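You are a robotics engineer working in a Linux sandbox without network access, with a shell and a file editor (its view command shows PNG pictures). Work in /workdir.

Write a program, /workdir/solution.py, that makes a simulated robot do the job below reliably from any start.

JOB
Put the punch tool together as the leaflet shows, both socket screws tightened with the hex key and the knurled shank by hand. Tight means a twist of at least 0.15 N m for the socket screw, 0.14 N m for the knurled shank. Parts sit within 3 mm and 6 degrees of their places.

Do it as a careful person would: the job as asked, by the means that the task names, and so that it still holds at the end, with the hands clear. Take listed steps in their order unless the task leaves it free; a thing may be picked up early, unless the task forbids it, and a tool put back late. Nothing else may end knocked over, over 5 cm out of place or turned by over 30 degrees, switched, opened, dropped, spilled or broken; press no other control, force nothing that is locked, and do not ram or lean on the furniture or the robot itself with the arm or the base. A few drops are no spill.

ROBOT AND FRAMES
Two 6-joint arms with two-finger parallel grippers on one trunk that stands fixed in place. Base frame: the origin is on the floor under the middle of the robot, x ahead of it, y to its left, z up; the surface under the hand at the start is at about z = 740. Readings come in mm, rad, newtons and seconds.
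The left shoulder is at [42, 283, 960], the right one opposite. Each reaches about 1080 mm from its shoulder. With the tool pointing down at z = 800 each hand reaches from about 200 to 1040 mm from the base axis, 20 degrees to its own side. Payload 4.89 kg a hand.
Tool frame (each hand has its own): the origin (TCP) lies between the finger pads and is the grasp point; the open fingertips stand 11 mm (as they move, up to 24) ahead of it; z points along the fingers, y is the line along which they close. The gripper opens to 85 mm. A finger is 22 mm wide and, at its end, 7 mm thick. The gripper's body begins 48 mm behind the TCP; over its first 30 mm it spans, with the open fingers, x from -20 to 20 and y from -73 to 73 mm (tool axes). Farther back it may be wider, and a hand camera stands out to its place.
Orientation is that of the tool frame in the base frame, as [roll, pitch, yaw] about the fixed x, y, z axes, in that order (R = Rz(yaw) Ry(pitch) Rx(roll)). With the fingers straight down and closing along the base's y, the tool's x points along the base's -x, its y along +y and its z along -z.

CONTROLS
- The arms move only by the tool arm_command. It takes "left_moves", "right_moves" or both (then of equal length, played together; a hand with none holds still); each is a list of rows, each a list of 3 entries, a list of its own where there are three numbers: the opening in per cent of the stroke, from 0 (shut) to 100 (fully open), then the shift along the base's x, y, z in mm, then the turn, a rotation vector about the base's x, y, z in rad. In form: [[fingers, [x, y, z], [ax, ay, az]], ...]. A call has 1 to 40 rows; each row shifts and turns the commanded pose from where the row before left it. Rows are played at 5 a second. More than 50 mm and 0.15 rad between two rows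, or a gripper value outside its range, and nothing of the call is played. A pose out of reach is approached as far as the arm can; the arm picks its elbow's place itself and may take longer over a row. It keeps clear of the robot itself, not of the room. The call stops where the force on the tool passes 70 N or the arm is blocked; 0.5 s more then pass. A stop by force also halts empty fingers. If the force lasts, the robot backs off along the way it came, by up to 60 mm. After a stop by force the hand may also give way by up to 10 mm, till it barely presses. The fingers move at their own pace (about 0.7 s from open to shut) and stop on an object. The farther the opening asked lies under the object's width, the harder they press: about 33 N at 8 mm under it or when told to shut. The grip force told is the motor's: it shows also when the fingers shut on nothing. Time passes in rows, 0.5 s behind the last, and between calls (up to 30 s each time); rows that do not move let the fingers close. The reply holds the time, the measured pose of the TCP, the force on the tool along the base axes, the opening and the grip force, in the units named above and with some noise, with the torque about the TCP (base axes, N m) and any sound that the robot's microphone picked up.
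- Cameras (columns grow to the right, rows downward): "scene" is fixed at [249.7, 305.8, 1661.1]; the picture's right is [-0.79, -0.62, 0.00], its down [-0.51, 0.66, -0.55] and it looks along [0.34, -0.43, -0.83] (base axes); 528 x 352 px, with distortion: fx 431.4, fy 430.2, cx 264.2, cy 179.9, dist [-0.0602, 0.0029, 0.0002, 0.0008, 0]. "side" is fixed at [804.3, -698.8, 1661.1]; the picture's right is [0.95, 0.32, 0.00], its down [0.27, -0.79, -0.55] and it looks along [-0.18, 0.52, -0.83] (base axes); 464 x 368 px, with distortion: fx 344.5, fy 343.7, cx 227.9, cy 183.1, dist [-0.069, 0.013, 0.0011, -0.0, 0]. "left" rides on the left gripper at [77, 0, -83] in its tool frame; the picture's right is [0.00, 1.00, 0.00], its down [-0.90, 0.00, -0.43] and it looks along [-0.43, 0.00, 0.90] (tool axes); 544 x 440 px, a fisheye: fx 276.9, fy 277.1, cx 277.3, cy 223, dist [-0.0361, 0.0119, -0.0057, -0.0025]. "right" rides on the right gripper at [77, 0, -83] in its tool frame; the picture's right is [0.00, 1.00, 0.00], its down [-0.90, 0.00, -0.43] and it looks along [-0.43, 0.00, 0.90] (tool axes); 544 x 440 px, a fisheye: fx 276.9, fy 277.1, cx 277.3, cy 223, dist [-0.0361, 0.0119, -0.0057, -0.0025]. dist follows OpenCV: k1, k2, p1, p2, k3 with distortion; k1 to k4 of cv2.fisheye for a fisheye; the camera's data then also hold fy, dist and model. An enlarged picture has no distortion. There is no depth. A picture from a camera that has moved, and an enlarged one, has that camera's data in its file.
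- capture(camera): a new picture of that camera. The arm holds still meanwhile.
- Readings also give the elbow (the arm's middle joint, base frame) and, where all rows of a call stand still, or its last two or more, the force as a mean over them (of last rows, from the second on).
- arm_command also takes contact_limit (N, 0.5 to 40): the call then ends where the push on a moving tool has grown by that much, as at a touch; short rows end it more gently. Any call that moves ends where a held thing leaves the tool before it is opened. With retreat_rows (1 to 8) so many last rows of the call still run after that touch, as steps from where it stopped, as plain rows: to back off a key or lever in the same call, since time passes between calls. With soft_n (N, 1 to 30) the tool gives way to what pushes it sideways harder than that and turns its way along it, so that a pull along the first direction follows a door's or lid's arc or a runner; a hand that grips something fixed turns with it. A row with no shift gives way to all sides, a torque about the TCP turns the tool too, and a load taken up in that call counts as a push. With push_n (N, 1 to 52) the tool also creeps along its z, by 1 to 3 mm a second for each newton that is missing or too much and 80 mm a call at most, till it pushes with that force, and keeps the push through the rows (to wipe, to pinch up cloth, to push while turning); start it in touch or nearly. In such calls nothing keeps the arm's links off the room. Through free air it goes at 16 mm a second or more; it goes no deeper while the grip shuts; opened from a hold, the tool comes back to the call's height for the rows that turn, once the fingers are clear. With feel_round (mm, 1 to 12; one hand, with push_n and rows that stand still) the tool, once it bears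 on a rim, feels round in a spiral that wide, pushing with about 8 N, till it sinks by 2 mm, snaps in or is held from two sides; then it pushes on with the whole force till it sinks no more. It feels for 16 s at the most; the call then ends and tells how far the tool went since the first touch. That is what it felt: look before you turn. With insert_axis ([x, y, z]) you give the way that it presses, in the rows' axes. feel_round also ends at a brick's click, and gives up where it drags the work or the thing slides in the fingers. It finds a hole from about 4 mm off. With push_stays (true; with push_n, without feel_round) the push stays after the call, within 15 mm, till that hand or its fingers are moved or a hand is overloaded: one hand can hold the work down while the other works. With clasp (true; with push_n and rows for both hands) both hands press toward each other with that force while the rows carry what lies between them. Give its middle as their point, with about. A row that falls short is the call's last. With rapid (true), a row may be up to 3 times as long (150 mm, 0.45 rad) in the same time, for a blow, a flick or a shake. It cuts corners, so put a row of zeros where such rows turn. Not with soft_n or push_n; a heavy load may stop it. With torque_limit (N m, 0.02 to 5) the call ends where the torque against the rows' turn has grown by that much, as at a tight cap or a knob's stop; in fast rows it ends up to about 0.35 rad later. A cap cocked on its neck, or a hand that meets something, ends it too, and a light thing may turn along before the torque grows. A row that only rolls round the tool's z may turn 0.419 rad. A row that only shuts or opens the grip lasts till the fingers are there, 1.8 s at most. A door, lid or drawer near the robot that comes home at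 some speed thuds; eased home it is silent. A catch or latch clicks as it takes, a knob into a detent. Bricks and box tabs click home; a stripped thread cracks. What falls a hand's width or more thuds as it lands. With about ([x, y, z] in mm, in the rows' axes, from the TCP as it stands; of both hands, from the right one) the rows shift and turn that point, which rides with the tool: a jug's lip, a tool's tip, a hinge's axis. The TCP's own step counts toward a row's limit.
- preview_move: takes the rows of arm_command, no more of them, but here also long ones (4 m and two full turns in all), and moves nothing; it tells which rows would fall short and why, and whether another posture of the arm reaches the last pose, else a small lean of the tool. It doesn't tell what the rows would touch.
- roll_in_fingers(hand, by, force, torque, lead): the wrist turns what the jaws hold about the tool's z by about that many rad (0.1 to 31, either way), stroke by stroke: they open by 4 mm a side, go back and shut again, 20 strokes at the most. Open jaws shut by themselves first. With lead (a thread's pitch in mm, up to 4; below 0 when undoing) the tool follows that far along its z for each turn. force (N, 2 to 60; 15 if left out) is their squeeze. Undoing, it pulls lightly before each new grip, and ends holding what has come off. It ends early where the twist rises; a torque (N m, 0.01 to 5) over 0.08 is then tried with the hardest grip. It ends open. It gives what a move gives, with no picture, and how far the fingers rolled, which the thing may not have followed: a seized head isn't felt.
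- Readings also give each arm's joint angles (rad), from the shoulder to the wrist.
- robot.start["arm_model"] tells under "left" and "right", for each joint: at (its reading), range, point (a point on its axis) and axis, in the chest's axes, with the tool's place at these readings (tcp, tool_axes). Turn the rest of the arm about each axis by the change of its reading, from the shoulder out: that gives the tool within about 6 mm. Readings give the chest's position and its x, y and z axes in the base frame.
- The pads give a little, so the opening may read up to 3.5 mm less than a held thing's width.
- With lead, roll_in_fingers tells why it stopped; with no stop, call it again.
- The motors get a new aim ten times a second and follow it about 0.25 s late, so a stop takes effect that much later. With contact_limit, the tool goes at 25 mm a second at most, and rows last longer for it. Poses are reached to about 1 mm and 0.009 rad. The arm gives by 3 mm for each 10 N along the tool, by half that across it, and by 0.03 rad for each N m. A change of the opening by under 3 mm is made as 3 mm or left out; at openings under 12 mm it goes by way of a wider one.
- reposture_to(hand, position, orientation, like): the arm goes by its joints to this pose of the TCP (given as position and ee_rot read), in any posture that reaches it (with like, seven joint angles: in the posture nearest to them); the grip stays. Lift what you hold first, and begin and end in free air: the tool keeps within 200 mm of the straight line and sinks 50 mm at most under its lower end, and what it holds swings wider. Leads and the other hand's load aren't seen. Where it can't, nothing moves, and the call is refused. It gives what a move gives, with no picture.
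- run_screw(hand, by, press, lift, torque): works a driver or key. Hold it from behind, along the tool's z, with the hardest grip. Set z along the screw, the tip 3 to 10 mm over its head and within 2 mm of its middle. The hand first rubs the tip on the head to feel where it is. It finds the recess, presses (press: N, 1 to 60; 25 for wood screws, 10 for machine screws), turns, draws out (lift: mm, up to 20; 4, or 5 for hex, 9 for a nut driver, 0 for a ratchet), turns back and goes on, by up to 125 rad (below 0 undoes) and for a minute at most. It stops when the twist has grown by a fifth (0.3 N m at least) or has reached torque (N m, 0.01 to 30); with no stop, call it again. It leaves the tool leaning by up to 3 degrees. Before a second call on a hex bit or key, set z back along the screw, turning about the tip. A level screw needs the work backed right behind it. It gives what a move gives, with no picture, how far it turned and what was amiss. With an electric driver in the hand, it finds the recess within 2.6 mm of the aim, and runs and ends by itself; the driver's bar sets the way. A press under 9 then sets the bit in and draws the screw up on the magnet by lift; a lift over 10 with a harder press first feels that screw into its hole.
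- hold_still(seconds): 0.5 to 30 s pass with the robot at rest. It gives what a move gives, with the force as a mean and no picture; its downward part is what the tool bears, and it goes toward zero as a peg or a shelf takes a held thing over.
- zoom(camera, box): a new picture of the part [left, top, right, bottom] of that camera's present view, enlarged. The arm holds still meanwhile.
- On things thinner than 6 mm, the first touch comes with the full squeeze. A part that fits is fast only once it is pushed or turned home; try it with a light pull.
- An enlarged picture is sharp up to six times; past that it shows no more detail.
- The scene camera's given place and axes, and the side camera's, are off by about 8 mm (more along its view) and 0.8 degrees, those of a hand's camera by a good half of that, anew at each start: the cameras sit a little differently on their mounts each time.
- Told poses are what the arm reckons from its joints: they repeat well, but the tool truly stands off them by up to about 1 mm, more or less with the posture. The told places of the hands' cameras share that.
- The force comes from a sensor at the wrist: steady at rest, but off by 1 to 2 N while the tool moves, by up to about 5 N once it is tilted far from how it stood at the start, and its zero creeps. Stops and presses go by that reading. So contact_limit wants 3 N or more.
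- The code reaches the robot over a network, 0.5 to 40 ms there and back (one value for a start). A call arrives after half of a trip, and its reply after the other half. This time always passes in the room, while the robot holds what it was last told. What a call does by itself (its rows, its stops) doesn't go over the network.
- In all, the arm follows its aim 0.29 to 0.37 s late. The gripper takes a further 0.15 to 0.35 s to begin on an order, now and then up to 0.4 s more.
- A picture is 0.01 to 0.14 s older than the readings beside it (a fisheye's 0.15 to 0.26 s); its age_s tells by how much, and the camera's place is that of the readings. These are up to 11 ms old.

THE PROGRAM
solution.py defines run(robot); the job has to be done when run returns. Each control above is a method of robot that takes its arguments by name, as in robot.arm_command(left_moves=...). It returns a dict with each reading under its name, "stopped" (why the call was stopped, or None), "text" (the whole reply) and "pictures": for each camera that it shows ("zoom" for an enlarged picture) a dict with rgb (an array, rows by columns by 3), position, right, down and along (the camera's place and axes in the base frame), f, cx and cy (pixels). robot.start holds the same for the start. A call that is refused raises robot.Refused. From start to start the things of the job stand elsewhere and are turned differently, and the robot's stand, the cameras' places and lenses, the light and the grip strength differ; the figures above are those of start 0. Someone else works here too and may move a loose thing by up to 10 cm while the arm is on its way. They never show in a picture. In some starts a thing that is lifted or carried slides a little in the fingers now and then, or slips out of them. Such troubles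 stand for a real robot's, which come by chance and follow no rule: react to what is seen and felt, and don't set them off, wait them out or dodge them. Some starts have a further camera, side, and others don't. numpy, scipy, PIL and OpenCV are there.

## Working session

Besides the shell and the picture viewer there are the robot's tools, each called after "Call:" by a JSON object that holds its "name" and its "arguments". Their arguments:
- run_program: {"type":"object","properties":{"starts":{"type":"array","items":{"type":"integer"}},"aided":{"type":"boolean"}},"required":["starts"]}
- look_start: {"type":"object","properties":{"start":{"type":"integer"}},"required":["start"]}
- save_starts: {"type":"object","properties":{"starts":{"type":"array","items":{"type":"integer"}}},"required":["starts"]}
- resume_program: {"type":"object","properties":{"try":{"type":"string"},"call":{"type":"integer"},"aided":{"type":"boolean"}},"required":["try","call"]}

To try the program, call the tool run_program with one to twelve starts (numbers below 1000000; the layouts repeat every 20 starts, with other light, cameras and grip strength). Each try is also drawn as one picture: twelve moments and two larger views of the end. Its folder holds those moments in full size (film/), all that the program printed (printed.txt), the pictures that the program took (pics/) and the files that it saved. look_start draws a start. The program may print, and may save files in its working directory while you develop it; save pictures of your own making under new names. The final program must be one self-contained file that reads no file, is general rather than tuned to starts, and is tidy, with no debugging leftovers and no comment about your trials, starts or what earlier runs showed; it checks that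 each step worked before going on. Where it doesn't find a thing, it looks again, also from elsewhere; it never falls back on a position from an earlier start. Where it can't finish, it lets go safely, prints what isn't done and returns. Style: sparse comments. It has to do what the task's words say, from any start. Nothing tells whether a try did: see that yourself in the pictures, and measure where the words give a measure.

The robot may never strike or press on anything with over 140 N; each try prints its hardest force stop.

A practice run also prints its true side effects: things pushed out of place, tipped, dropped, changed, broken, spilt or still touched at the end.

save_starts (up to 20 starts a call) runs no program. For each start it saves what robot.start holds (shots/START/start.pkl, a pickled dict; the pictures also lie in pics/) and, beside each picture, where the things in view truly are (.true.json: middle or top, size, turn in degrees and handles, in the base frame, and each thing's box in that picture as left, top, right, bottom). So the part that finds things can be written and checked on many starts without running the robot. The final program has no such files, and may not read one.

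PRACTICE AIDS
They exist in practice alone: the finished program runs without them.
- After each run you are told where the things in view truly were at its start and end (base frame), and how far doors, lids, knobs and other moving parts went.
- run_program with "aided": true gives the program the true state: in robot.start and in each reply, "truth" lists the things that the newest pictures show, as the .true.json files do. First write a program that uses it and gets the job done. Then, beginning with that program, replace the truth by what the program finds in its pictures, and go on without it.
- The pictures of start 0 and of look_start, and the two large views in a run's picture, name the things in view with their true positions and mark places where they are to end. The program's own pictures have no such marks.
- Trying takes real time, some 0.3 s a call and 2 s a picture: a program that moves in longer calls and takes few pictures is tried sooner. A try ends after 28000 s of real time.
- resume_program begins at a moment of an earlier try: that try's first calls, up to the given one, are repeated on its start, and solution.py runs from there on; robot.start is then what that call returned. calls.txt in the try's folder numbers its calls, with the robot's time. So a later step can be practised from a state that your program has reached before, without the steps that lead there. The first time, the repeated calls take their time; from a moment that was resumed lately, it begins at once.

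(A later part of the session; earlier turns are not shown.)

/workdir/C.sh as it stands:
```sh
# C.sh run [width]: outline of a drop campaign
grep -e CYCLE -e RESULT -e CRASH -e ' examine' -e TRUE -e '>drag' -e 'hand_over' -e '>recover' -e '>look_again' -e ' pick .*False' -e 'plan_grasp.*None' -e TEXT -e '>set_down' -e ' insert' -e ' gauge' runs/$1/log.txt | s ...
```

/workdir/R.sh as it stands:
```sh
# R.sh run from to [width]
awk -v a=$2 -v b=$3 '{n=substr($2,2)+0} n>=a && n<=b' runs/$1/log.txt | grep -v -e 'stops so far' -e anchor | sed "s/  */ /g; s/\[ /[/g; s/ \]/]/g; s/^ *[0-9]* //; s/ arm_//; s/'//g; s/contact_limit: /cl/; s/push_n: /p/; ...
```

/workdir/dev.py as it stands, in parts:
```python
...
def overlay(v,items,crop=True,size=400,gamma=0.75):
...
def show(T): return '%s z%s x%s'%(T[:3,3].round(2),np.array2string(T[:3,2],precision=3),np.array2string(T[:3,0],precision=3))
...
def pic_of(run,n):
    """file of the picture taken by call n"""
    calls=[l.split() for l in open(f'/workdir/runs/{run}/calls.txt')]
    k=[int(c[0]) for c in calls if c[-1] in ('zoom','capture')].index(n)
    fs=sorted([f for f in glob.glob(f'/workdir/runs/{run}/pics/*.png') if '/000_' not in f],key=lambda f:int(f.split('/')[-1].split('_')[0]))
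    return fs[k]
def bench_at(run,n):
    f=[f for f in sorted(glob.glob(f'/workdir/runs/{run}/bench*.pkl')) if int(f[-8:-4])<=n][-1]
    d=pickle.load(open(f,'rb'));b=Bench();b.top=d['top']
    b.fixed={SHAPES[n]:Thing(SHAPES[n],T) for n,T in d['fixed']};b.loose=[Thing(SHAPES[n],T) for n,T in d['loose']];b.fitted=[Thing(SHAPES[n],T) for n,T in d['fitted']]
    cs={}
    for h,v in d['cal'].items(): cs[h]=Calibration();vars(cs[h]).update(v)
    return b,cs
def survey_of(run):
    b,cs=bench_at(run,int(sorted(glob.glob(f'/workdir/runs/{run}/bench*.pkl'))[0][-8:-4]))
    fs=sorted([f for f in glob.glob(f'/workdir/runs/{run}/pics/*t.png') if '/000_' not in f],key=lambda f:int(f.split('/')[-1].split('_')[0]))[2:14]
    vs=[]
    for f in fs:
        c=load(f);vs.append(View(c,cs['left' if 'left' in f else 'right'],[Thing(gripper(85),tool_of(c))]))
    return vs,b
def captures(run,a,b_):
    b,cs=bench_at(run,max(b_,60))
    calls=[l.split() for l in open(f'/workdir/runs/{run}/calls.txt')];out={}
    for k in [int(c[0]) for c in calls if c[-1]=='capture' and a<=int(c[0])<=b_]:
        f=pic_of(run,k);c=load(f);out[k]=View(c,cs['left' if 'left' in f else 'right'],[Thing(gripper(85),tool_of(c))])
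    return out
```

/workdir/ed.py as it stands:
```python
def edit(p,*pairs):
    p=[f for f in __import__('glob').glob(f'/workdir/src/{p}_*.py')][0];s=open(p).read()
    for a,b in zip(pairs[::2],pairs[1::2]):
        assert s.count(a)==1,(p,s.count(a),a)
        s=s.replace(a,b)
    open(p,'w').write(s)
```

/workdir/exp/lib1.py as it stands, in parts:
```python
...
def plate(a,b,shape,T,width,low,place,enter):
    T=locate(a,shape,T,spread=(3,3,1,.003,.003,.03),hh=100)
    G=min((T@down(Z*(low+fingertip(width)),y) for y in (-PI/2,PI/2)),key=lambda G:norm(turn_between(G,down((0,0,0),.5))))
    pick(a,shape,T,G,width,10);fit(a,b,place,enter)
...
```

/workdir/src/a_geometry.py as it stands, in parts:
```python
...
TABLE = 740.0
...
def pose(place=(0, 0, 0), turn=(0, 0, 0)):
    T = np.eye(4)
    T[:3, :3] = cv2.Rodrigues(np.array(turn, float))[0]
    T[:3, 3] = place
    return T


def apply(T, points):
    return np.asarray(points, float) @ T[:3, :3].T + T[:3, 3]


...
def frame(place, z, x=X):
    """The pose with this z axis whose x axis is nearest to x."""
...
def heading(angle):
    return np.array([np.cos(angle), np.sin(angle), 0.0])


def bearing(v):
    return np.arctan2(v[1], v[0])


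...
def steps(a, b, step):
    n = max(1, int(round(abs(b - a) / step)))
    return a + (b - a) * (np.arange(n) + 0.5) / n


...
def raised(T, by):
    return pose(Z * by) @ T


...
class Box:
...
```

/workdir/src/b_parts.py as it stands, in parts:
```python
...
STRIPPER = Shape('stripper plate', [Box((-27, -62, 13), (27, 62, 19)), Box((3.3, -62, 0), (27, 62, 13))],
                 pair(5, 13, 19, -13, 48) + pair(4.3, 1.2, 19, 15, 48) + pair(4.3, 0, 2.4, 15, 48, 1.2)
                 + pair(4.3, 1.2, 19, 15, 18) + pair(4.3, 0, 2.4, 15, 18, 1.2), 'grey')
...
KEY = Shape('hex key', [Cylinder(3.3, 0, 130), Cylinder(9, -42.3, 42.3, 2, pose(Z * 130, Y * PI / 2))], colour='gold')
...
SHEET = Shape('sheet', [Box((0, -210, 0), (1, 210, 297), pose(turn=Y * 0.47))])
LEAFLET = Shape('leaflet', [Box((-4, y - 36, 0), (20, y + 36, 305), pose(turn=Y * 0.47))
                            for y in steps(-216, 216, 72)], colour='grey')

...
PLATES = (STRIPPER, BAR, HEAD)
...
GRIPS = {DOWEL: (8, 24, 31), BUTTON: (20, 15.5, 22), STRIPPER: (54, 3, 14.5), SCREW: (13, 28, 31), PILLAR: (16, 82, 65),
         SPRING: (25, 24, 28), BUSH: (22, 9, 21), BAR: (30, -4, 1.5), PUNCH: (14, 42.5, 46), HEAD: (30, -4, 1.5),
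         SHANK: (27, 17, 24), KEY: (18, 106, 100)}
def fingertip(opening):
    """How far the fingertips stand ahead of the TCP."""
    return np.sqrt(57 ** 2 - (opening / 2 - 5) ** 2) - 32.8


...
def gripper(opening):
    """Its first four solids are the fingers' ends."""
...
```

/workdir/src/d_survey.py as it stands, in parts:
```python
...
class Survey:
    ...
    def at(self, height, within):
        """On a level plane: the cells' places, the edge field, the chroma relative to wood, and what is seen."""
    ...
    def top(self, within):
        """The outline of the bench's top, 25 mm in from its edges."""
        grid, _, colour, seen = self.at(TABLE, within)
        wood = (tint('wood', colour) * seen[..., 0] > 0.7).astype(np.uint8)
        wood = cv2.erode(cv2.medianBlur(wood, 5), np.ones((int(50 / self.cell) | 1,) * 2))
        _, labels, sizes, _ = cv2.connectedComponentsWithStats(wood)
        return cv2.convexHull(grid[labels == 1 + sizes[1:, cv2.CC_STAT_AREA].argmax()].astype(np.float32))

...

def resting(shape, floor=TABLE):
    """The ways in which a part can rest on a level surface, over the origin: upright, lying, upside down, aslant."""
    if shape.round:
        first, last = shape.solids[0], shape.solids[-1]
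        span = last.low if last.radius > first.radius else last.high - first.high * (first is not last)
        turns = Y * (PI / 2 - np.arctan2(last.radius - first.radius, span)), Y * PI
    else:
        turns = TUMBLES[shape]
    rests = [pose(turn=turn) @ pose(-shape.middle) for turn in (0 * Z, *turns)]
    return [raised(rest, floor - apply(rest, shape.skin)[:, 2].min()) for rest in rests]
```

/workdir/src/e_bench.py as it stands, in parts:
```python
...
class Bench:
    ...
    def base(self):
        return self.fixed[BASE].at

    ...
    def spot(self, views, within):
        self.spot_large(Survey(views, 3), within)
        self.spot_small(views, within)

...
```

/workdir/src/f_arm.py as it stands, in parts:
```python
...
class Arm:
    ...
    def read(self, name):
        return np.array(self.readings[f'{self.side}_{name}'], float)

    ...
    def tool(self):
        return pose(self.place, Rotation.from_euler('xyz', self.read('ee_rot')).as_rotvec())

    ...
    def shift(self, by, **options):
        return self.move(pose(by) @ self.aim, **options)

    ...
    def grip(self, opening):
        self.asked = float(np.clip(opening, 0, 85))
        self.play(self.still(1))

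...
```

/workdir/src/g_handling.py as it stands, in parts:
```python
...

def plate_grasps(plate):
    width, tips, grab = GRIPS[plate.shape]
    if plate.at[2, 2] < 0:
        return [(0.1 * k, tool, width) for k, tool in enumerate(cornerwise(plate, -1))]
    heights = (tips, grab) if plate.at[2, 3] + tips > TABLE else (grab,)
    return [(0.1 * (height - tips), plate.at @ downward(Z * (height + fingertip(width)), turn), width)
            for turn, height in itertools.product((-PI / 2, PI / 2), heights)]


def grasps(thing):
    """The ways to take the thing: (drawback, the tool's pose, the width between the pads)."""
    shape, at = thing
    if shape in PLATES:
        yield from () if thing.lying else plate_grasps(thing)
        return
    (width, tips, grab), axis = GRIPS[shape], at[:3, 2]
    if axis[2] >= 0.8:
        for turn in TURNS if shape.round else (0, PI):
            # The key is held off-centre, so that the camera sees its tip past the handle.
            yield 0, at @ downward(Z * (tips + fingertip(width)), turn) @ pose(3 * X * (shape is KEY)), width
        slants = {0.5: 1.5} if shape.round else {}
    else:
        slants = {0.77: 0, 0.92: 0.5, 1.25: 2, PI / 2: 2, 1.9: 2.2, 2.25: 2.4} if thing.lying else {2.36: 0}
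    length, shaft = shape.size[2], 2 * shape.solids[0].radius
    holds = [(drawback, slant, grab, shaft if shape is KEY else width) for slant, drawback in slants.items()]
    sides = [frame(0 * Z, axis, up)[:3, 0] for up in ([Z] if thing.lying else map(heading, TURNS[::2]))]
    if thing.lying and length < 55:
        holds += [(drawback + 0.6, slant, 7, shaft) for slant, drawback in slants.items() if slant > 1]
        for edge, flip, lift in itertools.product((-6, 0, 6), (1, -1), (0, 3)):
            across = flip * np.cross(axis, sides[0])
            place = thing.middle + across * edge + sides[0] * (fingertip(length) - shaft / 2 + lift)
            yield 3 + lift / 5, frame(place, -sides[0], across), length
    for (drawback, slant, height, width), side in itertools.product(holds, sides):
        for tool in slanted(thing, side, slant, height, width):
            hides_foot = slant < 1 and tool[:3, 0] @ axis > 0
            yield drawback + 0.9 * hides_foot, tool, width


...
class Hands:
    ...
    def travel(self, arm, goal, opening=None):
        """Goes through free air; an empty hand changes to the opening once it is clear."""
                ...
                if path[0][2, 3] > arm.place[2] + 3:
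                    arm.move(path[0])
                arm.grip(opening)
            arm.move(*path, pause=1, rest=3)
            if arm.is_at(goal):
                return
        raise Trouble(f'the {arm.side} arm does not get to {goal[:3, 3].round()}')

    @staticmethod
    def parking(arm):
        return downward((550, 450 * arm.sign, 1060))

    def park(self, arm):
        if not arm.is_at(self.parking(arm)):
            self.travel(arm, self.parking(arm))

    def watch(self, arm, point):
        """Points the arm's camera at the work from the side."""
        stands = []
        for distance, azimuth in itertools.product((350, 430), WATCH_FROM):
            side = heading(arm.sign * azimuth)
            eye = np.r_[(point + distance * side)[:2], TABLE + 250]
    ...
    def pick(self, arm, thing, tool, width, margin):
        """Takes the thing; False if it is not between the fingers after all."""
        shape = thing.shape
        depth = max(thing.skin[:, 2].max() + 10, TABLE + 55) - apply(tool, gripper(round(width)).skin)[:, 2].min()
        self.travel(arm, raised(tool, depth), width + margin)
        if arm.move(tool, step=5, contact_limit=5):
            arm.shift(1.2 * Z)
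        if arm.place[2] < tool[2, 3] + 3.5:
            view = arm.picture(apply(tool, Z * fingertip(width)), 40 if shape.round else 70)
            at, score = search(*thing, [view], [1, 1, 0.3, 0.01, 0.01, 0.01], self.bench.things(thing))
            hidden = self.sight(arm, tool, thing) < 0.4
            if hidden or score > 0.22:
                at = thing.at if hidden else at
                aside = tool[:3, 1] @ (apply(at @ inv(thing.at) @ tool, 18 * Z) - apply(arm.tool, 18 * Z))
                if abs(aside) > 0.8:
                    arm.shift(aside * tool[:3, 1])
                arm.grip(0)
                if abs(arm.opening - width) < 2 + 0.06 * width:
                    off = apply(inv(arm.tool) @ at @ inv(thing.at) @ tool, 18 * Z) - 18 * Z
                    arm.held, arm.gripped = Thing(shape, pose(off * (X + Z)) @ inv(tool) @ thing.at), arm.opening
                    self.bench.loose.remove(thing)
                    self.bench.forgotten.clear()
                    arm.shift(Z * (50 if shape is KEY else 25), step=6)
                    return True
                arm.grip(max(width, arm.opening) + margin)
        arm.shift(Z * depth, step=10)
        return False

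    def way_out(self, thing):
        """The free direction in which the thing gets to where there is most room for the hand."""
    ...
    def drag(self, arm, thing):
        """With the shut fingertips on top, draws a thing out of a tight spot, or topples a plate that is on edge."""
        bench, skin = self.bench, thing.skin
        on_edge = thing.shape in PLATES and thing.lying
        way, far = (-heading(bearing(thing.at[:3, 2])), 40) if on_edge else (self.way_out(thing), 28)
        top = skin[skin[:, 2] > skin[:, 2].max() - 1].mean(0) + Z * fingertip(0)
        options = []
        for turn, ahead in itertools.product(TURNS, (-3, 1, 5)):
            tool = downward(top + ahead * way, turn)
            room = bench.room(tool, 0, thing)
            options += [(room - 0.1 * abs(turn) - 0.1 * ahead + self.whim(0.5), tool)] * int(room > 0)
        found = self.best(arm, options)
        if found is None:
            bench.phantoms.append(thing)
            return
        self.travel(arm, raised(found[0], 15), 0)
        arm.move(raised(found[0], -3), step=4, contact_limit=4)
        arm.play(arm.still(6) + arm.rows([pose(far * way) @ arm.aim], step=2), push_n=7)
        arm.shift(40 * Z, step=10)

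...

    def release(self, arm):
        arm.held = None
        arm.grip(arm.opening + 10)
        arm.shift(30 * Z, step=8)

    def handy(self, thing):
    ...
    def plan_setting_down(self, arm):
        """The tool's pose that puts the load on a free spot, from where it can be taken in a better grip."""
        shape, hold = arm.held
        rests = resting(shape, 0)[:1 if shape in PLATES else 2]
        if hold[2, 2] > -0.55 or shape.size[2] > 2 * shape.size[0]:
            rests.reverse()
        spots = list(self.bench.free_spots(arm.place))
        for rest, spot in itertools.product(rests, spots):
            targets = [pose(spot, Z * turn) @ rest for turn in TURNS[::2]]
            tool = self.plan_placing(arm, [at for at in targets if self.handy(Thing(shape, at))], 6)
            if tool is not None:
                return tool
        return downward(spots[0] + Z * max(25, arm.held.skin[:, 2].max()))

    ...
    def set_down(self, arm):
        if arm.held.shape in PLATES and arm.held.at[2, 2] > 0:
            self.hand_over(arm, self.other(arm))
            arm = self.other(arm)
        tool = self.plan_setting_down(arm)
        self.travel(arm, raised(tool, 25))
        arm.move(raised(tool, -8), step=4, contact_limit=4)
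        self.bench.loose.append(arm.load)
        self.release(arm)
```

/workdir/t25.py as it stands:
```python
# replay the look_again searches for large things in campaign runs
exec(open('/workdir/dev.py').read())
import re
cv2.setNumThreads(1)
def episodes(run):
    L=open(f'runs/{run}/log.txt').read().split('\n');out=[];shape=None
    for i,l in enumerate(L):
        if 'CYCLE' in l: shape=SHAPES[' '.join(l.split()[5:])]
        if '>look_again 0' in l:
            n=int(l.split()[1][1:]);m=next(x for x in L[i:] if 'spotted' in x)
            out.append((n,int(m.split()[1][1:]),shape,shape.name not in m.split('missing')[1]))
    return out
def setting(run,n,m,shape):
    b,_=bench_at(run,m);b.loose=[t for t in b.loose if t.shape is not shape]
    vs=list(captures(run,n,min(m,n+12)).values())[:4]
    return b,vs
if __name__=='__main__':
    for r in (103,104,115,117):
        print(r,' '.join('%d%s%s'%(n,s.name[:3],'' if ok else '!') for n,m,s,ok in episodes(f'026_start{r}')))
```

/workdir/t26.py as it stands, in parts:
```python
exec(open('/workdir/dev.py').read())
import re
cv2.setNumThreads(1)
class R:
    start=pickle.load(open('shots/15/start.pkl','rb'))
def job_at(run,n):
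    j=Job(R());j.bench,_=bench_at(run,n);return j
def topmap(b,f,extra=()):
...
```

```bash
cd /workdir && cat > /tmp/a.py <<'EOF'
exec(open('/workdir/t26.py').read().split("if __name__")[0])
exec(open('/workdir/t25.py').read().split("if __name__")[0].split('\n',2)[2])
for r in (103,104,115,117):
    for n,m,s,ok in episodes(f'026_start{r}'):
        if not ok: print(r,n,m,s.name)
EOF
python3 /tmp/a.py 2>&1 | tail -30; sh C.sh 026_start104 | awk '{n=substr($1,2)+0} n>=180 && n<=330' | cut -c1-130
```

```text
103 61 69 head plate
103 98 106 head plate
103 162 170 head plate
103 226 234 head plate
103 290 298 head plate
104 652 661 stripper plate
104 1000 1005 stripper plate
104 1405 1413 punch bar
104 1479 1489 punch bar
104 1545 1553 punch bar
115 624 632 hex key
117 149 154 head plate
117 286 310 head plate
117 445 453 stripper plate
117 537 545 hex key
117 601 609 hex key
117 665 673 hex key
#187 examine <head [892.9 -304.3 755.9] z[0.389 -0.584 -0.712]> 0.64
#187 TRUE [896.6 -309.9 749.1] [([896.0, -308.0, 750.0], -147.0, 135)]
#187 plan_grasp right <head [892.9 -304.3 755.9] z[0.389 -0.584 -0.712]> = None
#187 >drag right <head [892.9 -304.3 755.9] z[0.389 -0.584 -0.712]>
#193 >look_again 0
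#203 examine <head [871.8 -272.6 755.5] z[0.391 -0.585 -0.711]> 0.65
#203 TRUE [875.5 -278.1 748.7] [([875.0, -277.0, 750.0], -147.0, 135)]
#203 plan_grasp right <head [871.8 -272.6 755.5] z[0.391 -0.585 -0.711]> = None
#203 >drag right <head [871.8 -272.6 755.5] z[0.391 -0.585 -0.711]>
#208 >look_again 0
#218 >recover the right arm does not get to [899. -258. 959.]
#218 >look_again 0
#232 examine <head [856.1 -247.1 756.3] z[0.169 -0.688 -0.706]> 0.61
#232 TRUE [857.7 -253.7 749.6] [([857.0, -252.0, 750.0], -166.0, 135)]
#232 plan_grasp right <head [856.1 -247.1 756.3] z[0.169 -0.688 -0.706]> = None
#232 >drag right <head [856.1 -247.1 756.3] z[0.169 -0.688 -0.706]>
#238 >look_again 0
#252 examine <head [851. -231.1 744.6] z[-0.122 0.973 0.195]> 0.59
#252 TRUE [849.9 -221.9 746.4] [([850.0, -224.0, 750.0], -173.0, 135)]
#252 plan_grasp right <head [851. -231.1 744.6] z[-0.122 0.973 0.195]> = None
#252 >drag right <head [851. -231.1 744.6] z[-0.122 0.973 0.195]>
#258 >look_again 0
#272 examine <head [850.7 -237.8 758.6] z[0.015 -0.031 -0.999]> 0.64
#272 TRUE [850.8 -238.1 749.1] [([850.0, -236.0, 750.0], -152.0, 180)]
#272 plan_grasp right <head [850.7 -237.8 758.6] z[0.015 -0.031 -0.999]> = None
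#272 >drag right <head [850.7 -237.8 758.6] z[0.015 -0.031 -0.999]>
#272 >look_again 0
#284 examine <head [851. -238. 759.] z[-0.001 0.008 -1.]> 0.67
#284 TRUE [851. -237.9 749.5] [([850.0, -236.0, 750.0], -152.0, 180)]
#284 plan_grasp right <head [851. -238. 759.] z[-0.001 0.008 -1.]> = None
#284 >drag right <head [851. -238. 759.] z[-0.001 0.008 -1.]>
#284 >look_again 0
#296 examine <head [851.1 -238. 758.7] z[0.001 0.008 -1.]> 0.66
#296 TRUE [851.1 -237.9 749.2] [([850.0, -236.0, 750.0], -152.0, 180)]
#296 plan_grasp right <head [851.1 -238. 758.7] z[0.001 0.008 -1.]> = None
#296 >drag right <head [851.1 -238. 758.7] z[0.001 0.008 -1.]>
#296 >look_again 0
#308 examine <head [850.7 -237.9 758.4] z[0.009 -0.021 -1.]> 0.63
#308 TRUE [850.8 -238.1 748.9] [([850.0, -236.0, 750.0], -152.0, 180)]
#308 plan_grasp right <head [850.7 -237.9 758.4] z[0.009 -0.021 -1.]> = None
#308 >drag right <head [850.7 -237.9 758.4] z[0.009 -0.021 -1.]>
#308 >look_again 0
#320 examine <head [851. -238. 758.9] z[-0. 0.007 -1.]> 0.68
#320 TRUE [851. -237.9 749.4] [([850.0, -236.0, 750.0], -152.0, 180)]
#320 plan_grasp right <head [851. -238. 758.9] z[-0. 0.007 -1.]> = None
#320 >drag right <head [851. -238. 758.9] z[-0. 0.007 -1.]>
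#320 >look_again 0
```

```bash
cd /workdir && sh R.sh 026_start104 207 220 220; python3 - <<'EOF'
exec(open('/workdir/t26.py').read().split("if __name__")[0])
j=job_at('026_start104',200);print(show(j.bench.fixed[LEAFLET].at));print(j.bench.top[:,0].round())
topmap(j.bench,'/tmp/m.png')
print(pic_of('026_start104',210),pic_of('026_start104',212))
EOF
grep -i -e leaflet -e 'side eff' -e 'force' runs/026_start104/printed.txt | head
```

```text
#207 . r 27 {p7} [858.6 -252.4 790.2] F [2.7 -3.7 5.7] Tz 0.00 op 0.0 q0.8 
#208 . r 5 [856.4 -250.4 825.8] F [0.5 -0.3 -1.6] Tz -0.01 op 0.0 q0.8 
#208 drag = None
#208 >look_again 0
#209 . r 4 [856.5 -250.3 1012.3] F [0.3 -0.7 -1.4] Tz 0.01 op 0.0 q0.8 
#210 . r 1 [856.4 -250.3 1011.8] F [0.4 -0.4 -0.7] Tz 0.01 op 85.2 q0.8 
#211 . r 18 [860.3 -303.8 944.2] F [0.7 -0.5 -0.8] Tz 0.02 op 85.2 q2.1 
#213 . r 18 [898.8 -296.8 1000.5] F [0.3 -0.4 -0.9] Tz 0.01 op 85.2 q0.7 
#215 . r 19 [898.9 -258.1 972.9] F [2.8 1.2 24.9] Tz -0.08 op 86.4 q-0.7 
#216 . r 6 [898.8 -258.2 972.8] F [4.9 -0.3 48.3] Tz -0.24 op 86.4 q-0.7 
#216 >park left
#217 . l 15 [550.4 449.8 1060.3] F [-0.6 -0.3 -0.1] Tz 0.00 op 85.2 q-0.3 
#217 park = None
#218 . r 6 [899.8 -259.7 967.6] F [0.2 -1.6 -2.4] Tz 0.04 op 85.2 q-0.7 st 4 : the force on the tool passed its limit at 72 N (the readings are from after the
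#218 !look_again the right arm does not get to [899. -258. 959.]
#218 >recover the right arm does not get to [899. -258. 959.]
#218 recover = None
#218 >look_again 0
#219 . r 30 [862.5 -302.7 948.6] F [0.2 0.2 -0.8] Tz 0.02 op 85.2 q2.1 
#220 . r 6 [860.8 -302.8 944.1] F [0.4 0.2 -0.7] Tz 0.03 op 85.2 q2.1 
[804.7   -1.48 740.62] z[0.003 0.002 1.   ] x[ 1.    -0.001 -0.003]
[[1008.  658.]
 [1005.  673.]
 [ 990.  676.]
 [ 756.  676.]
 [ 399.  673.]
 [ 390.  667.]
 [ 372.  652.]
 [ 321.  601.]
 [ 306.  583.]
 [ 297.  571.]
 [ 276.  541.]
 [ 270.  532.]
 [ 237.  466.]
 [ 234.  214.]
 [ 234.  196.]
 [ 237. -554.]
 [ 243. -569.]
 [ 264. -611.]
 [ 276. -632.]
 [ 291. -653.]
 [ 300. -665.]
 [ 306. -671.]
 [ 312. -674.]
 [ 651. -722.]
 [ 654. -722.]
 [ 735. -710.]
 [ 936. -677.]
 [ 999. -536.]
 [1005. -521.]
 [1008.  415.]]Traceback (most recent call last):
  File "<stdin>", line 4, in <module>
  File "<string>", line 67, in pic_of
ValueError: 210 is not in list
```

```bash
cd /workdir && python3 - <<'EOF'
exec(open('/workdir/t26.py').read().split("if __name__")[0])
j=job_at('026_start104',200)
vs=captures('026_start104',211,214)
ims=[overlay(v,[tuple(j.bench.fixed[LEAFLET])],crop=False,size=600) for v in vs.values()]
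im=cv2.resize(cv2.imread('runs/026_start104/pics/000_scene.png'),(900,600))
cv2.imwrite('/tmp/m.png',np.hstack(ims+[im]))
EOF
```

```text
(no output)
```

View /tmp/m.png

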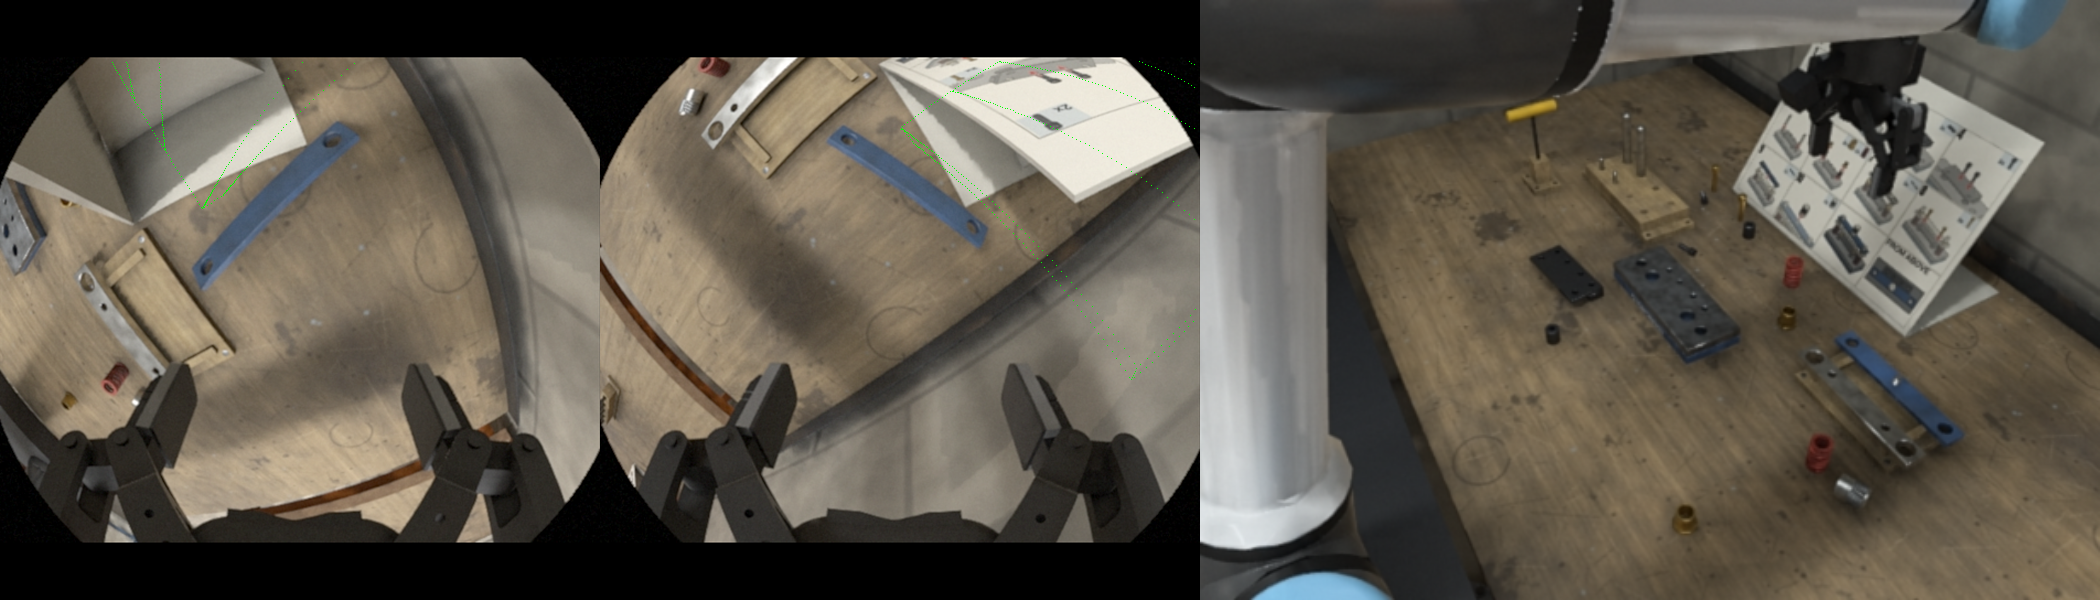

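```bash
cd /workdir && python3 - <<'EOF'
exec(open('/workdir/t26.py').read().split("if __name__")[0])
rows=[]
for d in sorted(glob.glob('runs/02[0-6]_*')):
    fs=sorted(glob.glob(d+'/bench*.pkl'))
    if not fs: continue
    try: b,_=bench_at(d[5:],int(fs[0][-8:-4]))
    except Exception as e: continue
    s=int(d.split('start')[1])
    L=b.fixed.get(LEAFLET)
    rows.append((s%20,d[5:],None if L is None else (L.at[:3,3].round().tolist(),round(float(bearing(L.at[:3,0])),3),(L.at[:2,3]-b.base[:2,3]).round().tolist())))
for r in sorted(rows): print(*r)
vs,b=survey_of('026_start104')
ims=[overlay(v,[(SHEET,b.fixed[LEAFLET].at)],crop=False,size=500) for v in [vs[i] for i in (0,1,2,4,6,7)]]
cv2.imwrite('/tmp/m.png',np.vstack([np.hstack(ims[:3]),np.hstack(ims[3:])]))
EOF
```

```text
0 021_start40 ([852.0, -157.0, 740.0], -0.01, [244.0, -6.0])
0 022_start60 ([852.0, -156.0, 740.0], -0.013, [245.0, -6.0])
0 023_start80 ([853.0, -156.0, 740.0], -0.013, [245.0, -6.0])
1 021_start41 ([831.0, -100.0, 740.0], 0.033, [223.0, -48.0])
1 022_start61 ([830.0, -99.0, 740.0], 0.031, [223.0, -49.0])
1 024_start101 ([832.0, -100.0, 740.0], 0.031, [224.0, -49.0])
2 022_start62 ([835.0, -173.0, 740.0], 0.056, [228.0, -22.0])
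2 023_start82 ([837.0, -174.0, 741.0], 0.057, [228.0, -22.0])
3 020_start23 ([838.0, -149.0, 740.0], 0.136, [231.0, -49.0])
3 024_start103 ([839.0, -149.0, 740.0], 0.137, [231.0, -48.0])
3 025_start103 ([839.0, -149.0, 740.0], 0.137, [231.0, -48.0])
3 026_start103 ([839.0, -149.0, 740.0], 0.137, [231.0, -48.0])
4 021_start44 ([803.0, -0.0, 741.0], 0.002, [246.0, -0.0])
4 022_start64 ([804.0, -2.0, 740.0], 0.002, [247.0, -1.0])
4 024_start104 ([805.0, -2.0, 741.0], -0.001, [246.0, -1.0])
4 026_start104 ([805.0, -1.0, 741.0], -0.001, [246.0, -0.0])
5 022_start65 ([809.0, -133.0, 740.0], 0.013, [250.0, 17.0])
5 024_start105 ([809.0, -134.0, 740.0], 0.014, [250.0, 17.0])
5 025_start105 ([809.0, -134.0, 740.0], 0.014, [250.0, 17.0])
6 020_start26 ([856.0, -154.0, 741.0], -0.003, [249.0, -2.0])
6 021_start46 ([857.0, -154.0, 740.0], -0.006, [249.0, -2.0])
7 022_start67 ([859.0, -47.0, 740.0], 0.016, [252.0, 2.0])
7 024_start107 ([860.0, -48.0, 741.0], 0.014, [252.0, 2.0])
8 022_start68 ([791.0, -2.0, 740.0], -0.009, [234.0, -1.0])
8 023_start88 ([793.0, -0.0, 741.0], -0.011, [234.0, -1.0])
9 022_start69 ([865.0, -64.0, 740.0], -0.016, [256.0, 36.0])
9 024_start109 ([865.0, -65.0, 740.0], -0.016, [257.0, 37.0])
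10 022_start70 ([811.0, -91.0, 741.0], -0.059, [253.0, 11.0])
10 024_start110 ([811.0, -89.0, 740.0], -0.059, [253.0, 11.0])
11 021_start51 ([853.0, 21.0, 740.0], -0.009, [244.0, 71.0])
11 024_start111 ([851.0, 21.0, 741.0], -0.008, [244.0, 72.0])
12 023_start92 ([844.0, -144.0, 740.0], -0.03, [235.0, 8.0])
13 023_start93 ([890.0, -29.0, 741.0], 0.078, [232.0, -30.0])
14 023_start94 ([866.0, -165.0, 740.0], 0.019, [259.0, -65.0])
15 023_start95 ([802.0, -126.0, 740.0], -0.059, [245.0, 22.0])
15 024_start115 ([802.0, -127.0, 740.0], -0.058, [244.0, 22.0])
15 025_start115 ([802.0, -127.0, 740.0], -0.06, [245.0, 22.0])
15 026_start115 ([802.0, -127.0, 740.0], -0.057, [244.0, 22.0])
16 023_start96 ([835.0, -113.0, 740.0], 0.146, [228.0, -62.0])
17 021_start57 ([783.0, 6.0, 740.0], -0.016, [225.0, 106.0])
17 024_start117 ([782.0, 4.0, 740.0], -0.013, [225.0, 105.0])
17 026_start117 ([782.0, 4.0, 740.0], -0.014, [225.0, 105.0])
18 024_start118 ([799.0, -131.0, 740.0], -0.0, [243.0, 19.0])
19 021_start59 ([842.0, -108.0, 740.0], -0.081, [233.0, -58.0])
19 022_start79 ([841.0, -107.0, 740.0], -0.082, [233.0, -58.0])
19 023_start99 ([841.0, -108.0, 740.0], -0.084, [233.0, -58.0])
19 024_start119 ([842.0, -109.0, 740.0], -0.082, [233.0, -58.0])
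```

View /tmp/m.png

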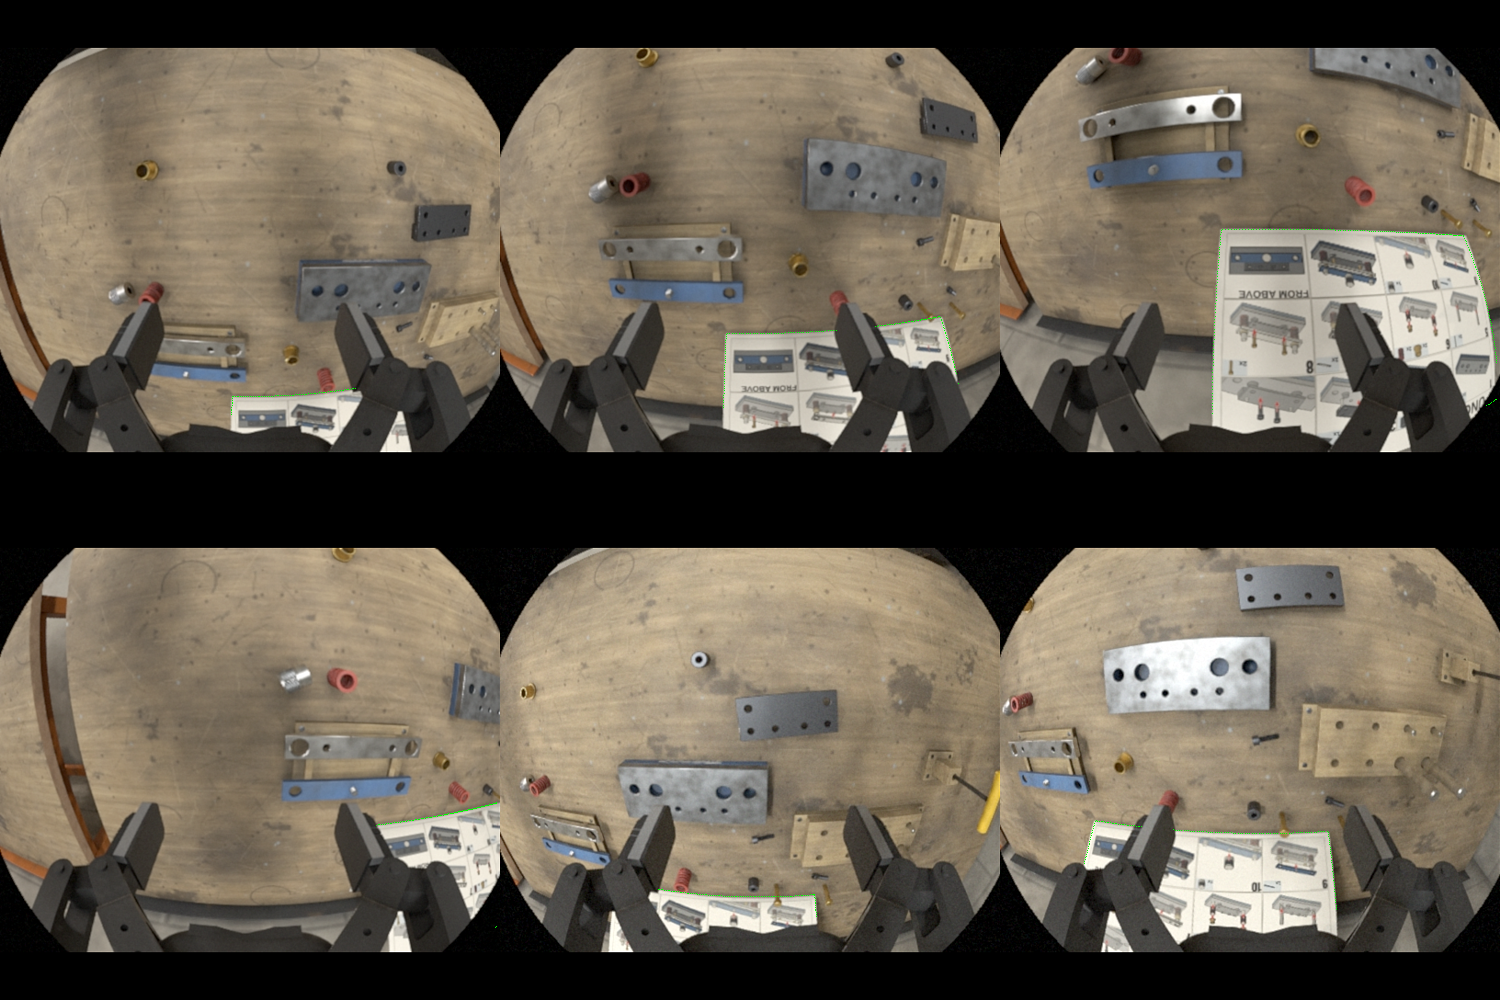

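```bash
cd /workdir && cat > /tmp/e.py <<'EOF'
from ed import edit
edit('g','''        """With the shut fingertips on top, draws a thing out of a tight spot, or topples a plate that is on edge."""
        bench, skin = self.bench, thing.skin
        on_edge = thing.shape in PLATES and thing.lying
        way, far = (-heading(bearing(thing.at[:3, 2])), 40) if on_edge else (self.way_out(thing), 28)
''','''        """With the shut fingertips on top, draws a thing out of a tight spot."""
        bench, skin, way = self.bench, thing.skin, self.way_out(thing)
''','pose(far * way)','pose(28 * way)',
'''def plate_grasps(plate):
    width, tips, grab = GRIPS[plate.shape]
''','''def edgewise(plate):
    """The grasps that take a plate by its faces, at the edge that is uppermost."""
    (shape, at), up = plate, np.sign(plate.at[2, 0])
    rim = shape.skin[up * shape.skin[:, 0] > shape.high[0] - 1, 2]
    width = np.ptp(rim)
    place = (up * (shape.high[0] - 8.5 + fingertip(width)), 0, rim.min() + width / 2)
    return [(0, at @ frame(place, -up * X, flip * Y), width) for flip in (-1, 1)]


def plate_grasps(plate):
    width, tips, grab = GRIPS[plate.shape]
''','''        yield from () if thing.lying else plate_grasps(thing)
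''','''        yield from edgewise(thing) if thing.lying else plate_grasps(thing)
''',
'''        depth = max(thing.skin[:, 2].max() + 10, TABLE + 55) - apply(tool, gripper(round(width)).skin)[:, 2].min()
        self.travel(arm, raised(tool, depth), width + margin)
''','''        depth = max(thing.skin[:, 2].max() + 10, TABLE + 55) - apply(tool, gripper(round(width)).skin)[:, 2].min()
        back = -25 * tool[:3, 2] if shape in PLATES and thing.lying else Z * depth
        self.travel(arm, pose(back) @ tool, width + margin)
''','''        arm.shift(Z * depth, step=10)
''','''        arm.shift(back, step=10)
''','''    def release(self, arm):
        arm.held = None
        arm.grip(arm.opening + 10)
        arm.shift(30 * Z, step=8)
''','''    @staticmethod
    def release(arm, way=Z):
        arm.held = None
        arm.grip(arm.opening + 10)
        arm.shift(30 * way, step=8)
''','''        rests = resting(shape, 0)[:1 if shape in PLATES else 2]
        if hold[2, 2] > -0.55 or shape.size[2] > 2 * shape.size[0]:
            rests.reverse()
''','''        rests = resting(shape, 0)[:2]
        if shape in PLATES:
            # Held by an edge, a plate is set down aslant, and sinks flat as the fingers leave.
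            rests = [grounded(shape, Y * 0.8 * round(hold[2, 0]), 0)]
        elif hold[2, 2] > -0.55 or shape.size[2] > 2 * shape.size[0]:
            rests.reverse()
''','''        self.bench.loose.append(arm.load)
        self.release(arm)''','''        self.bench.loose.append(arm.load)
        self.release(arm, -tool[:3, 2] if arm.held.shape in PLATES else Z)''',
'arm.held.shape in PLATES and arm.held.at[2, 2] > 0:','arm.held.shape in PLATES and arm.held.at[2, 2] > 0.4:')
edit('d','''    rests = [pose(turn=turn) @ pose(-shape.middle) for turn in (0 * Z, *turns)]
    return [raised(rest, floor - apply(rest, shape.skin)[:, 2].min()) for rest in rests]''','''    return [grounded(shape, turn, floor) for turn in (0 * Z, *turns)]''',
'''def resting(''','''def grounded(shape, turn, floor):
    at = pose(turn=turn) @ pose(-shape.middle)
    return raised(at, floor - apply(at, shape.skin)[:, 2].min())


def resting(''')
edit('b','''                            for y in steps(-216, 216, 72)], colour='grey')''','''                            for y in steps(-216, 216, 72)] + [Box((0, -216, -10), (140, 216, 3))], colour='grey')''')
EOF
PYTHONPATH=. python3 /tmp/e.py && for r in 103 104 115 117; do sh C.sh 026_start$r | grep -A1 examine | grep TRUE | awk '{print $NF}' | tr -d ')]' | awk '$1>5' | tr '\n' ' '; echo; done; cat exp/plan.py
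```

```text
13 180 [ [ [ [ [ [ [ [ [ 151 180 180 [ 
180 135 135 135 135 135 180 180 180 180 180 180 180 180 180 180 180 180 180 180 180 180 180 180 180 180 180 180 180 180 180 180 180 180 90 136 136 136 136 136 136 136 136 136 136 136 136 136 136 136 [ [ [ [ [ [ [ 180 180 180 180 [ 180 180 180 
135 135 135 135 135 135 135 180 180 [ [ [ [ [ [ [ [ [ 
135 135 135 135 135 135 135 135 135 135 180 [ 9 
PLAN=[(1.2,HEAD)]*4+[(1.3,STRIPPER)]*3+[(0.8,KEY)]*3+[(1.2,BAR)]*3
```

```bash
cd /workdir && cat > /tmp/a.py <<'EOF'
exec(open('/workdir/t26.py').read().split("if __name__")[0])
exec(open('/workdir/t25.py').read().split("if __name__")[0].split('\n',2)[2])
ims=[]
for r,n,m,s in ((115,624,632,KEY),(117,537,545,KEY),(117,445,453,STRIPPER)):
    b,vs=setting(f'026_start{r}',n,m,s)
    ims.append(np.hstack([v.rgb[:,:,::-1] for v in vs[:3]]))
cv2.imwrite('/tmp/m.png',np.vstack(ims))
EOF
python3 /tmp/a.py; sh C.sh 026_start115 | awk '{n=substr($1,2)+0} n>=620 && n<=720' | cut -c1-130
```

```text
#623 TEXT heard: thud
#624 >look_again 0
#661 examine <key [697.8 113.2 744.3] z[-0.008 0.999 0.035]> 0.55
#661 TRUE [697.3 182.6 746.7] []
#661 plan_grasp left <key [697.8 113.2 744.3] z[-0.008 0.999 0.035]> = None
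#661 >drag left <key [697.8 113.2 744.3] z[-0.008 0.999 0.035]>
#667 TEXT heard: thud
#667 >look_again 0
#681 examine <key [702.6 111.5 742.5] z[0.061 0.997 0.049]> 0.63
#681 TRUE [706.8 180.8 746.] []
#693 gauge <key [62.1 1.4 94.5] z[-0.707 -0.011 -0.708]>
#702 insert left [519.8 240.3 753.3] z[0. 0. 1.] 42.00 = 2.07
#709 examine <key [519.1 240.7 754.] z[0.003 0.001 1.]> 0.65
#709 TRUE [519.3 240.8 823.5] []
#716 RESULT 7 0.8 key ok after 92 []
#716 CYCLE 8 0.8 key
#718 TEXT heard: thud
#719 >look_again 0
```

View /tmp/m.png

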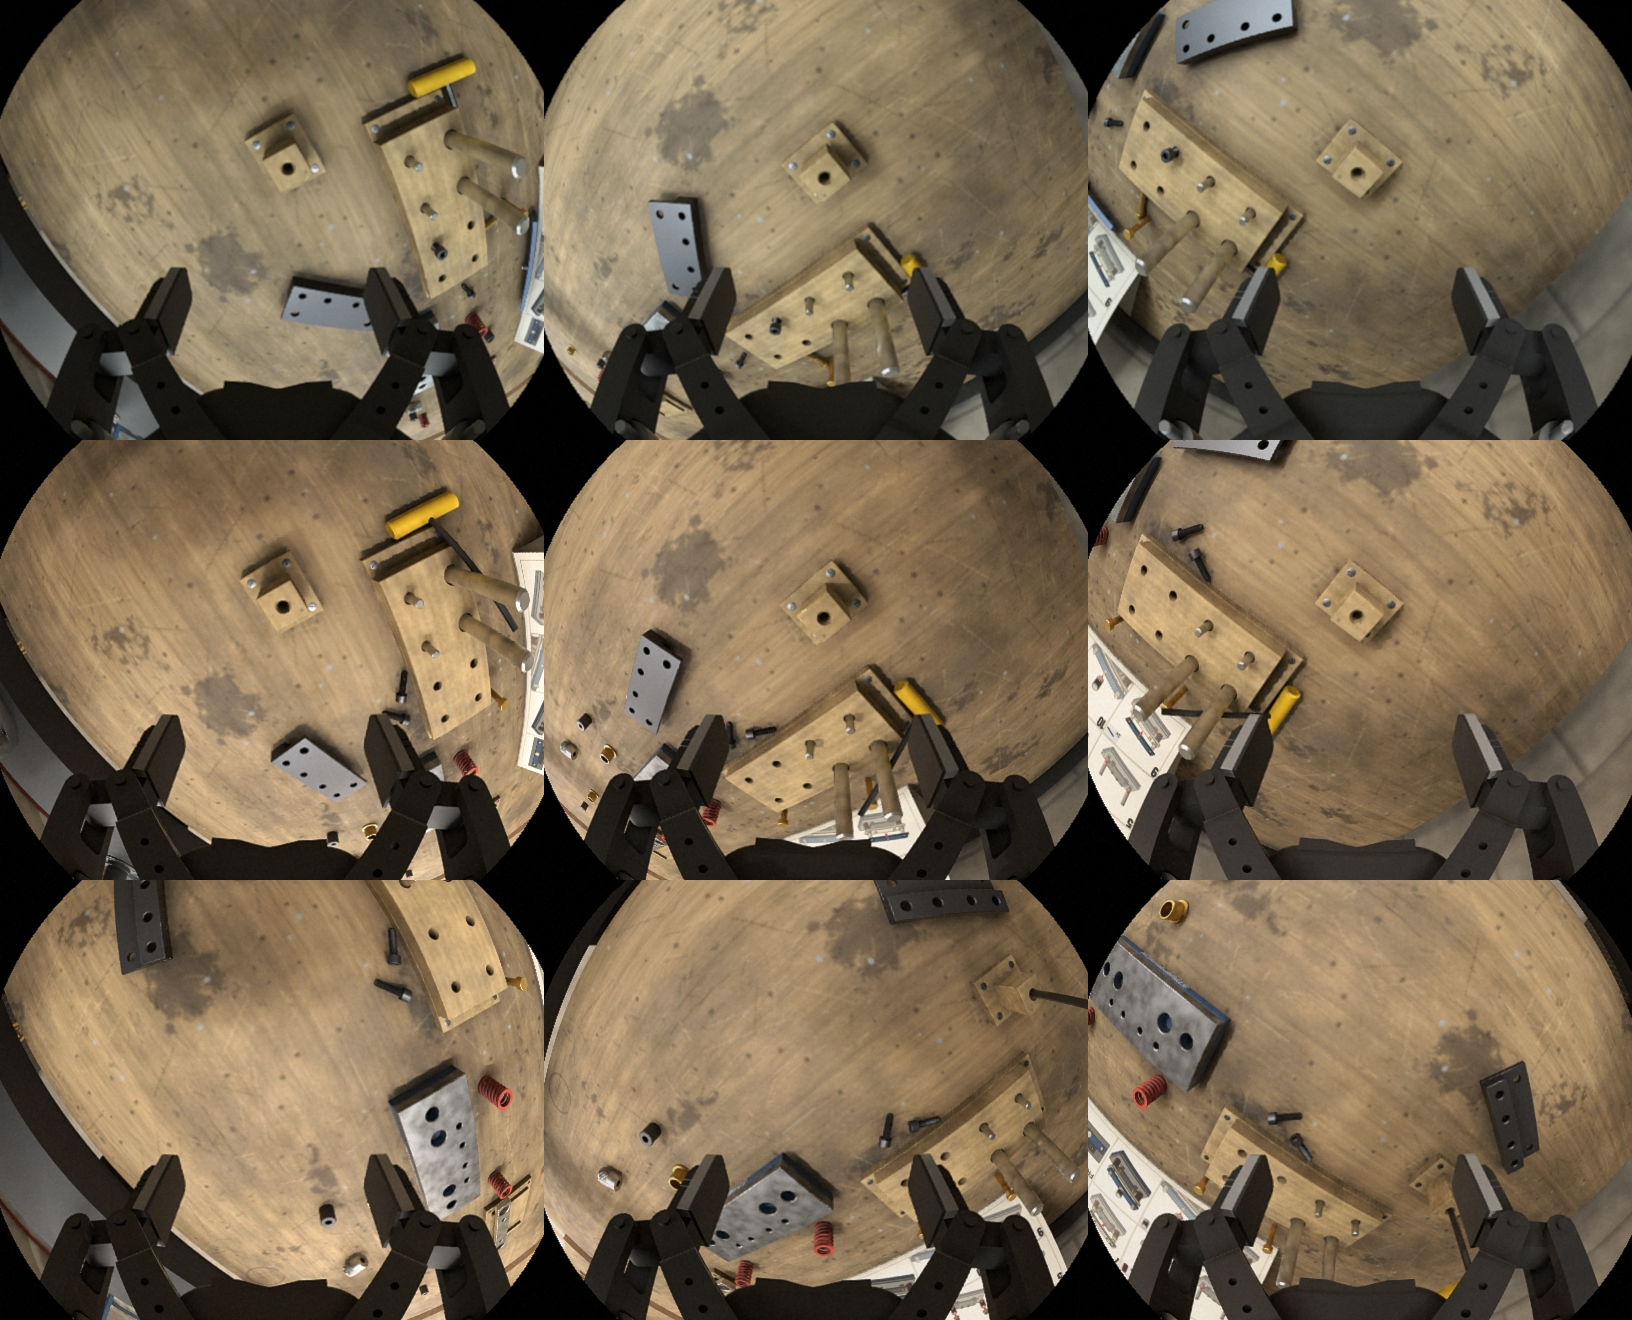

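```bash
cd /workdir && for d in runs/02[0-4]_*; do grep -B3 '>recover.*slipped' $d/log.txt | grep -e '>recover' -e ' \. ' | tail -n 40 | awk -v d=${d#runs/} '/ \. /{l=$0} />recover/{gsub(/  +/," ",l); split(l,a,"F"); print d, $5,$6, substr(a[1],1,70)}'; done; for d in runs/02[0-4]_*; do grep -h '![a-z_]* .*slipped' $d/log.txt | awk '!s[$2]++{print $3,$5,$6}'; done | sort | uniq -c
```

```text
022_start61 socket screw  376 #186 . l arm_ 5 [664.1 189.6 831.3] 
022_start62 round punch 1394 #650 . l arm_ 18 [797.8 -46.5 935.9] 
022_start70 stripper plate  338 #170 . l arm_ 30 [665.7 358.1 931. ] 
023_start80 round punch 1270 #582 . l arm_ 5 [750.3 -9.2 831.6] 
023_start92 socket screw  478 #248 . l arm_ 26 [673.5 -22.1 848.1] 
023_start92 guide pillar 1054 #477 . l arm_ 20 [674.3 4.9 917.6] 
023_start95 die button  279 #144 . r arm_ 10 [ 577.4 -119.8 846.8] 
024_start101 die button  286 #150 . r arm_ 5 [ 750.9 -134.4 804.7] 
024_start101 round punch 1364 #686 . l arm_ 5 [733. 21.7 832. ] 
024_start101 knurled shank 1534 #782 . r arm_ 5 [ 483.6 -156.7 791.9] 
024_start107 guide bush 1065 #511 . r arm_ 18 [ 905.8 -323.3 907.9] 
024_start107 round punch 1252 #605 . l arm_ 14 [739.2 111.7 936. ] 
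024_start107 round punch 1308 #628 . l arm_ 24 [787.5 106.3 929.2] 
024_start109 socket screw  450 #242 . l arm_ 12 [652. 39.9 858.6] 
024_start109 guide pillar 1127 #537 . l arm_ 5 [716.4 238.4 888.2] 
024_start109 head plate 1514 #744 . r arm_ 29 [ 717.5 -318.8 890. ] 
024_start109 head plate 1560 #767 . r arm_ 24 [ 719.1 -326.7 890.6] 
024_start110 round punch 1303 #641 . l arm_ 14 [716.8 -10.7 937.3] 
024_start111 socket screw  459 #237 . l arm_ 18 [522.2 187.9 855.2] 
024_start111 guide bush 1224 #569 . r arm_ 12 [719.6 -65.5 902.3] 
024_start111 round punch 1439 #677 . l arm_ 5 [774. 196.4 831.3] 
      1 !insert die button
      2 !insert guide bush
      1 !insert guide pillar
      2 !insert head plate
      4 !insert round punch
      3 !insert socket screw
      1 !insert stripper plate
      1 !pick die button
      1 !pick guide pillar
      1 !pick knurled shank
      3 !pick round punch
      1 !pick socket screw
```

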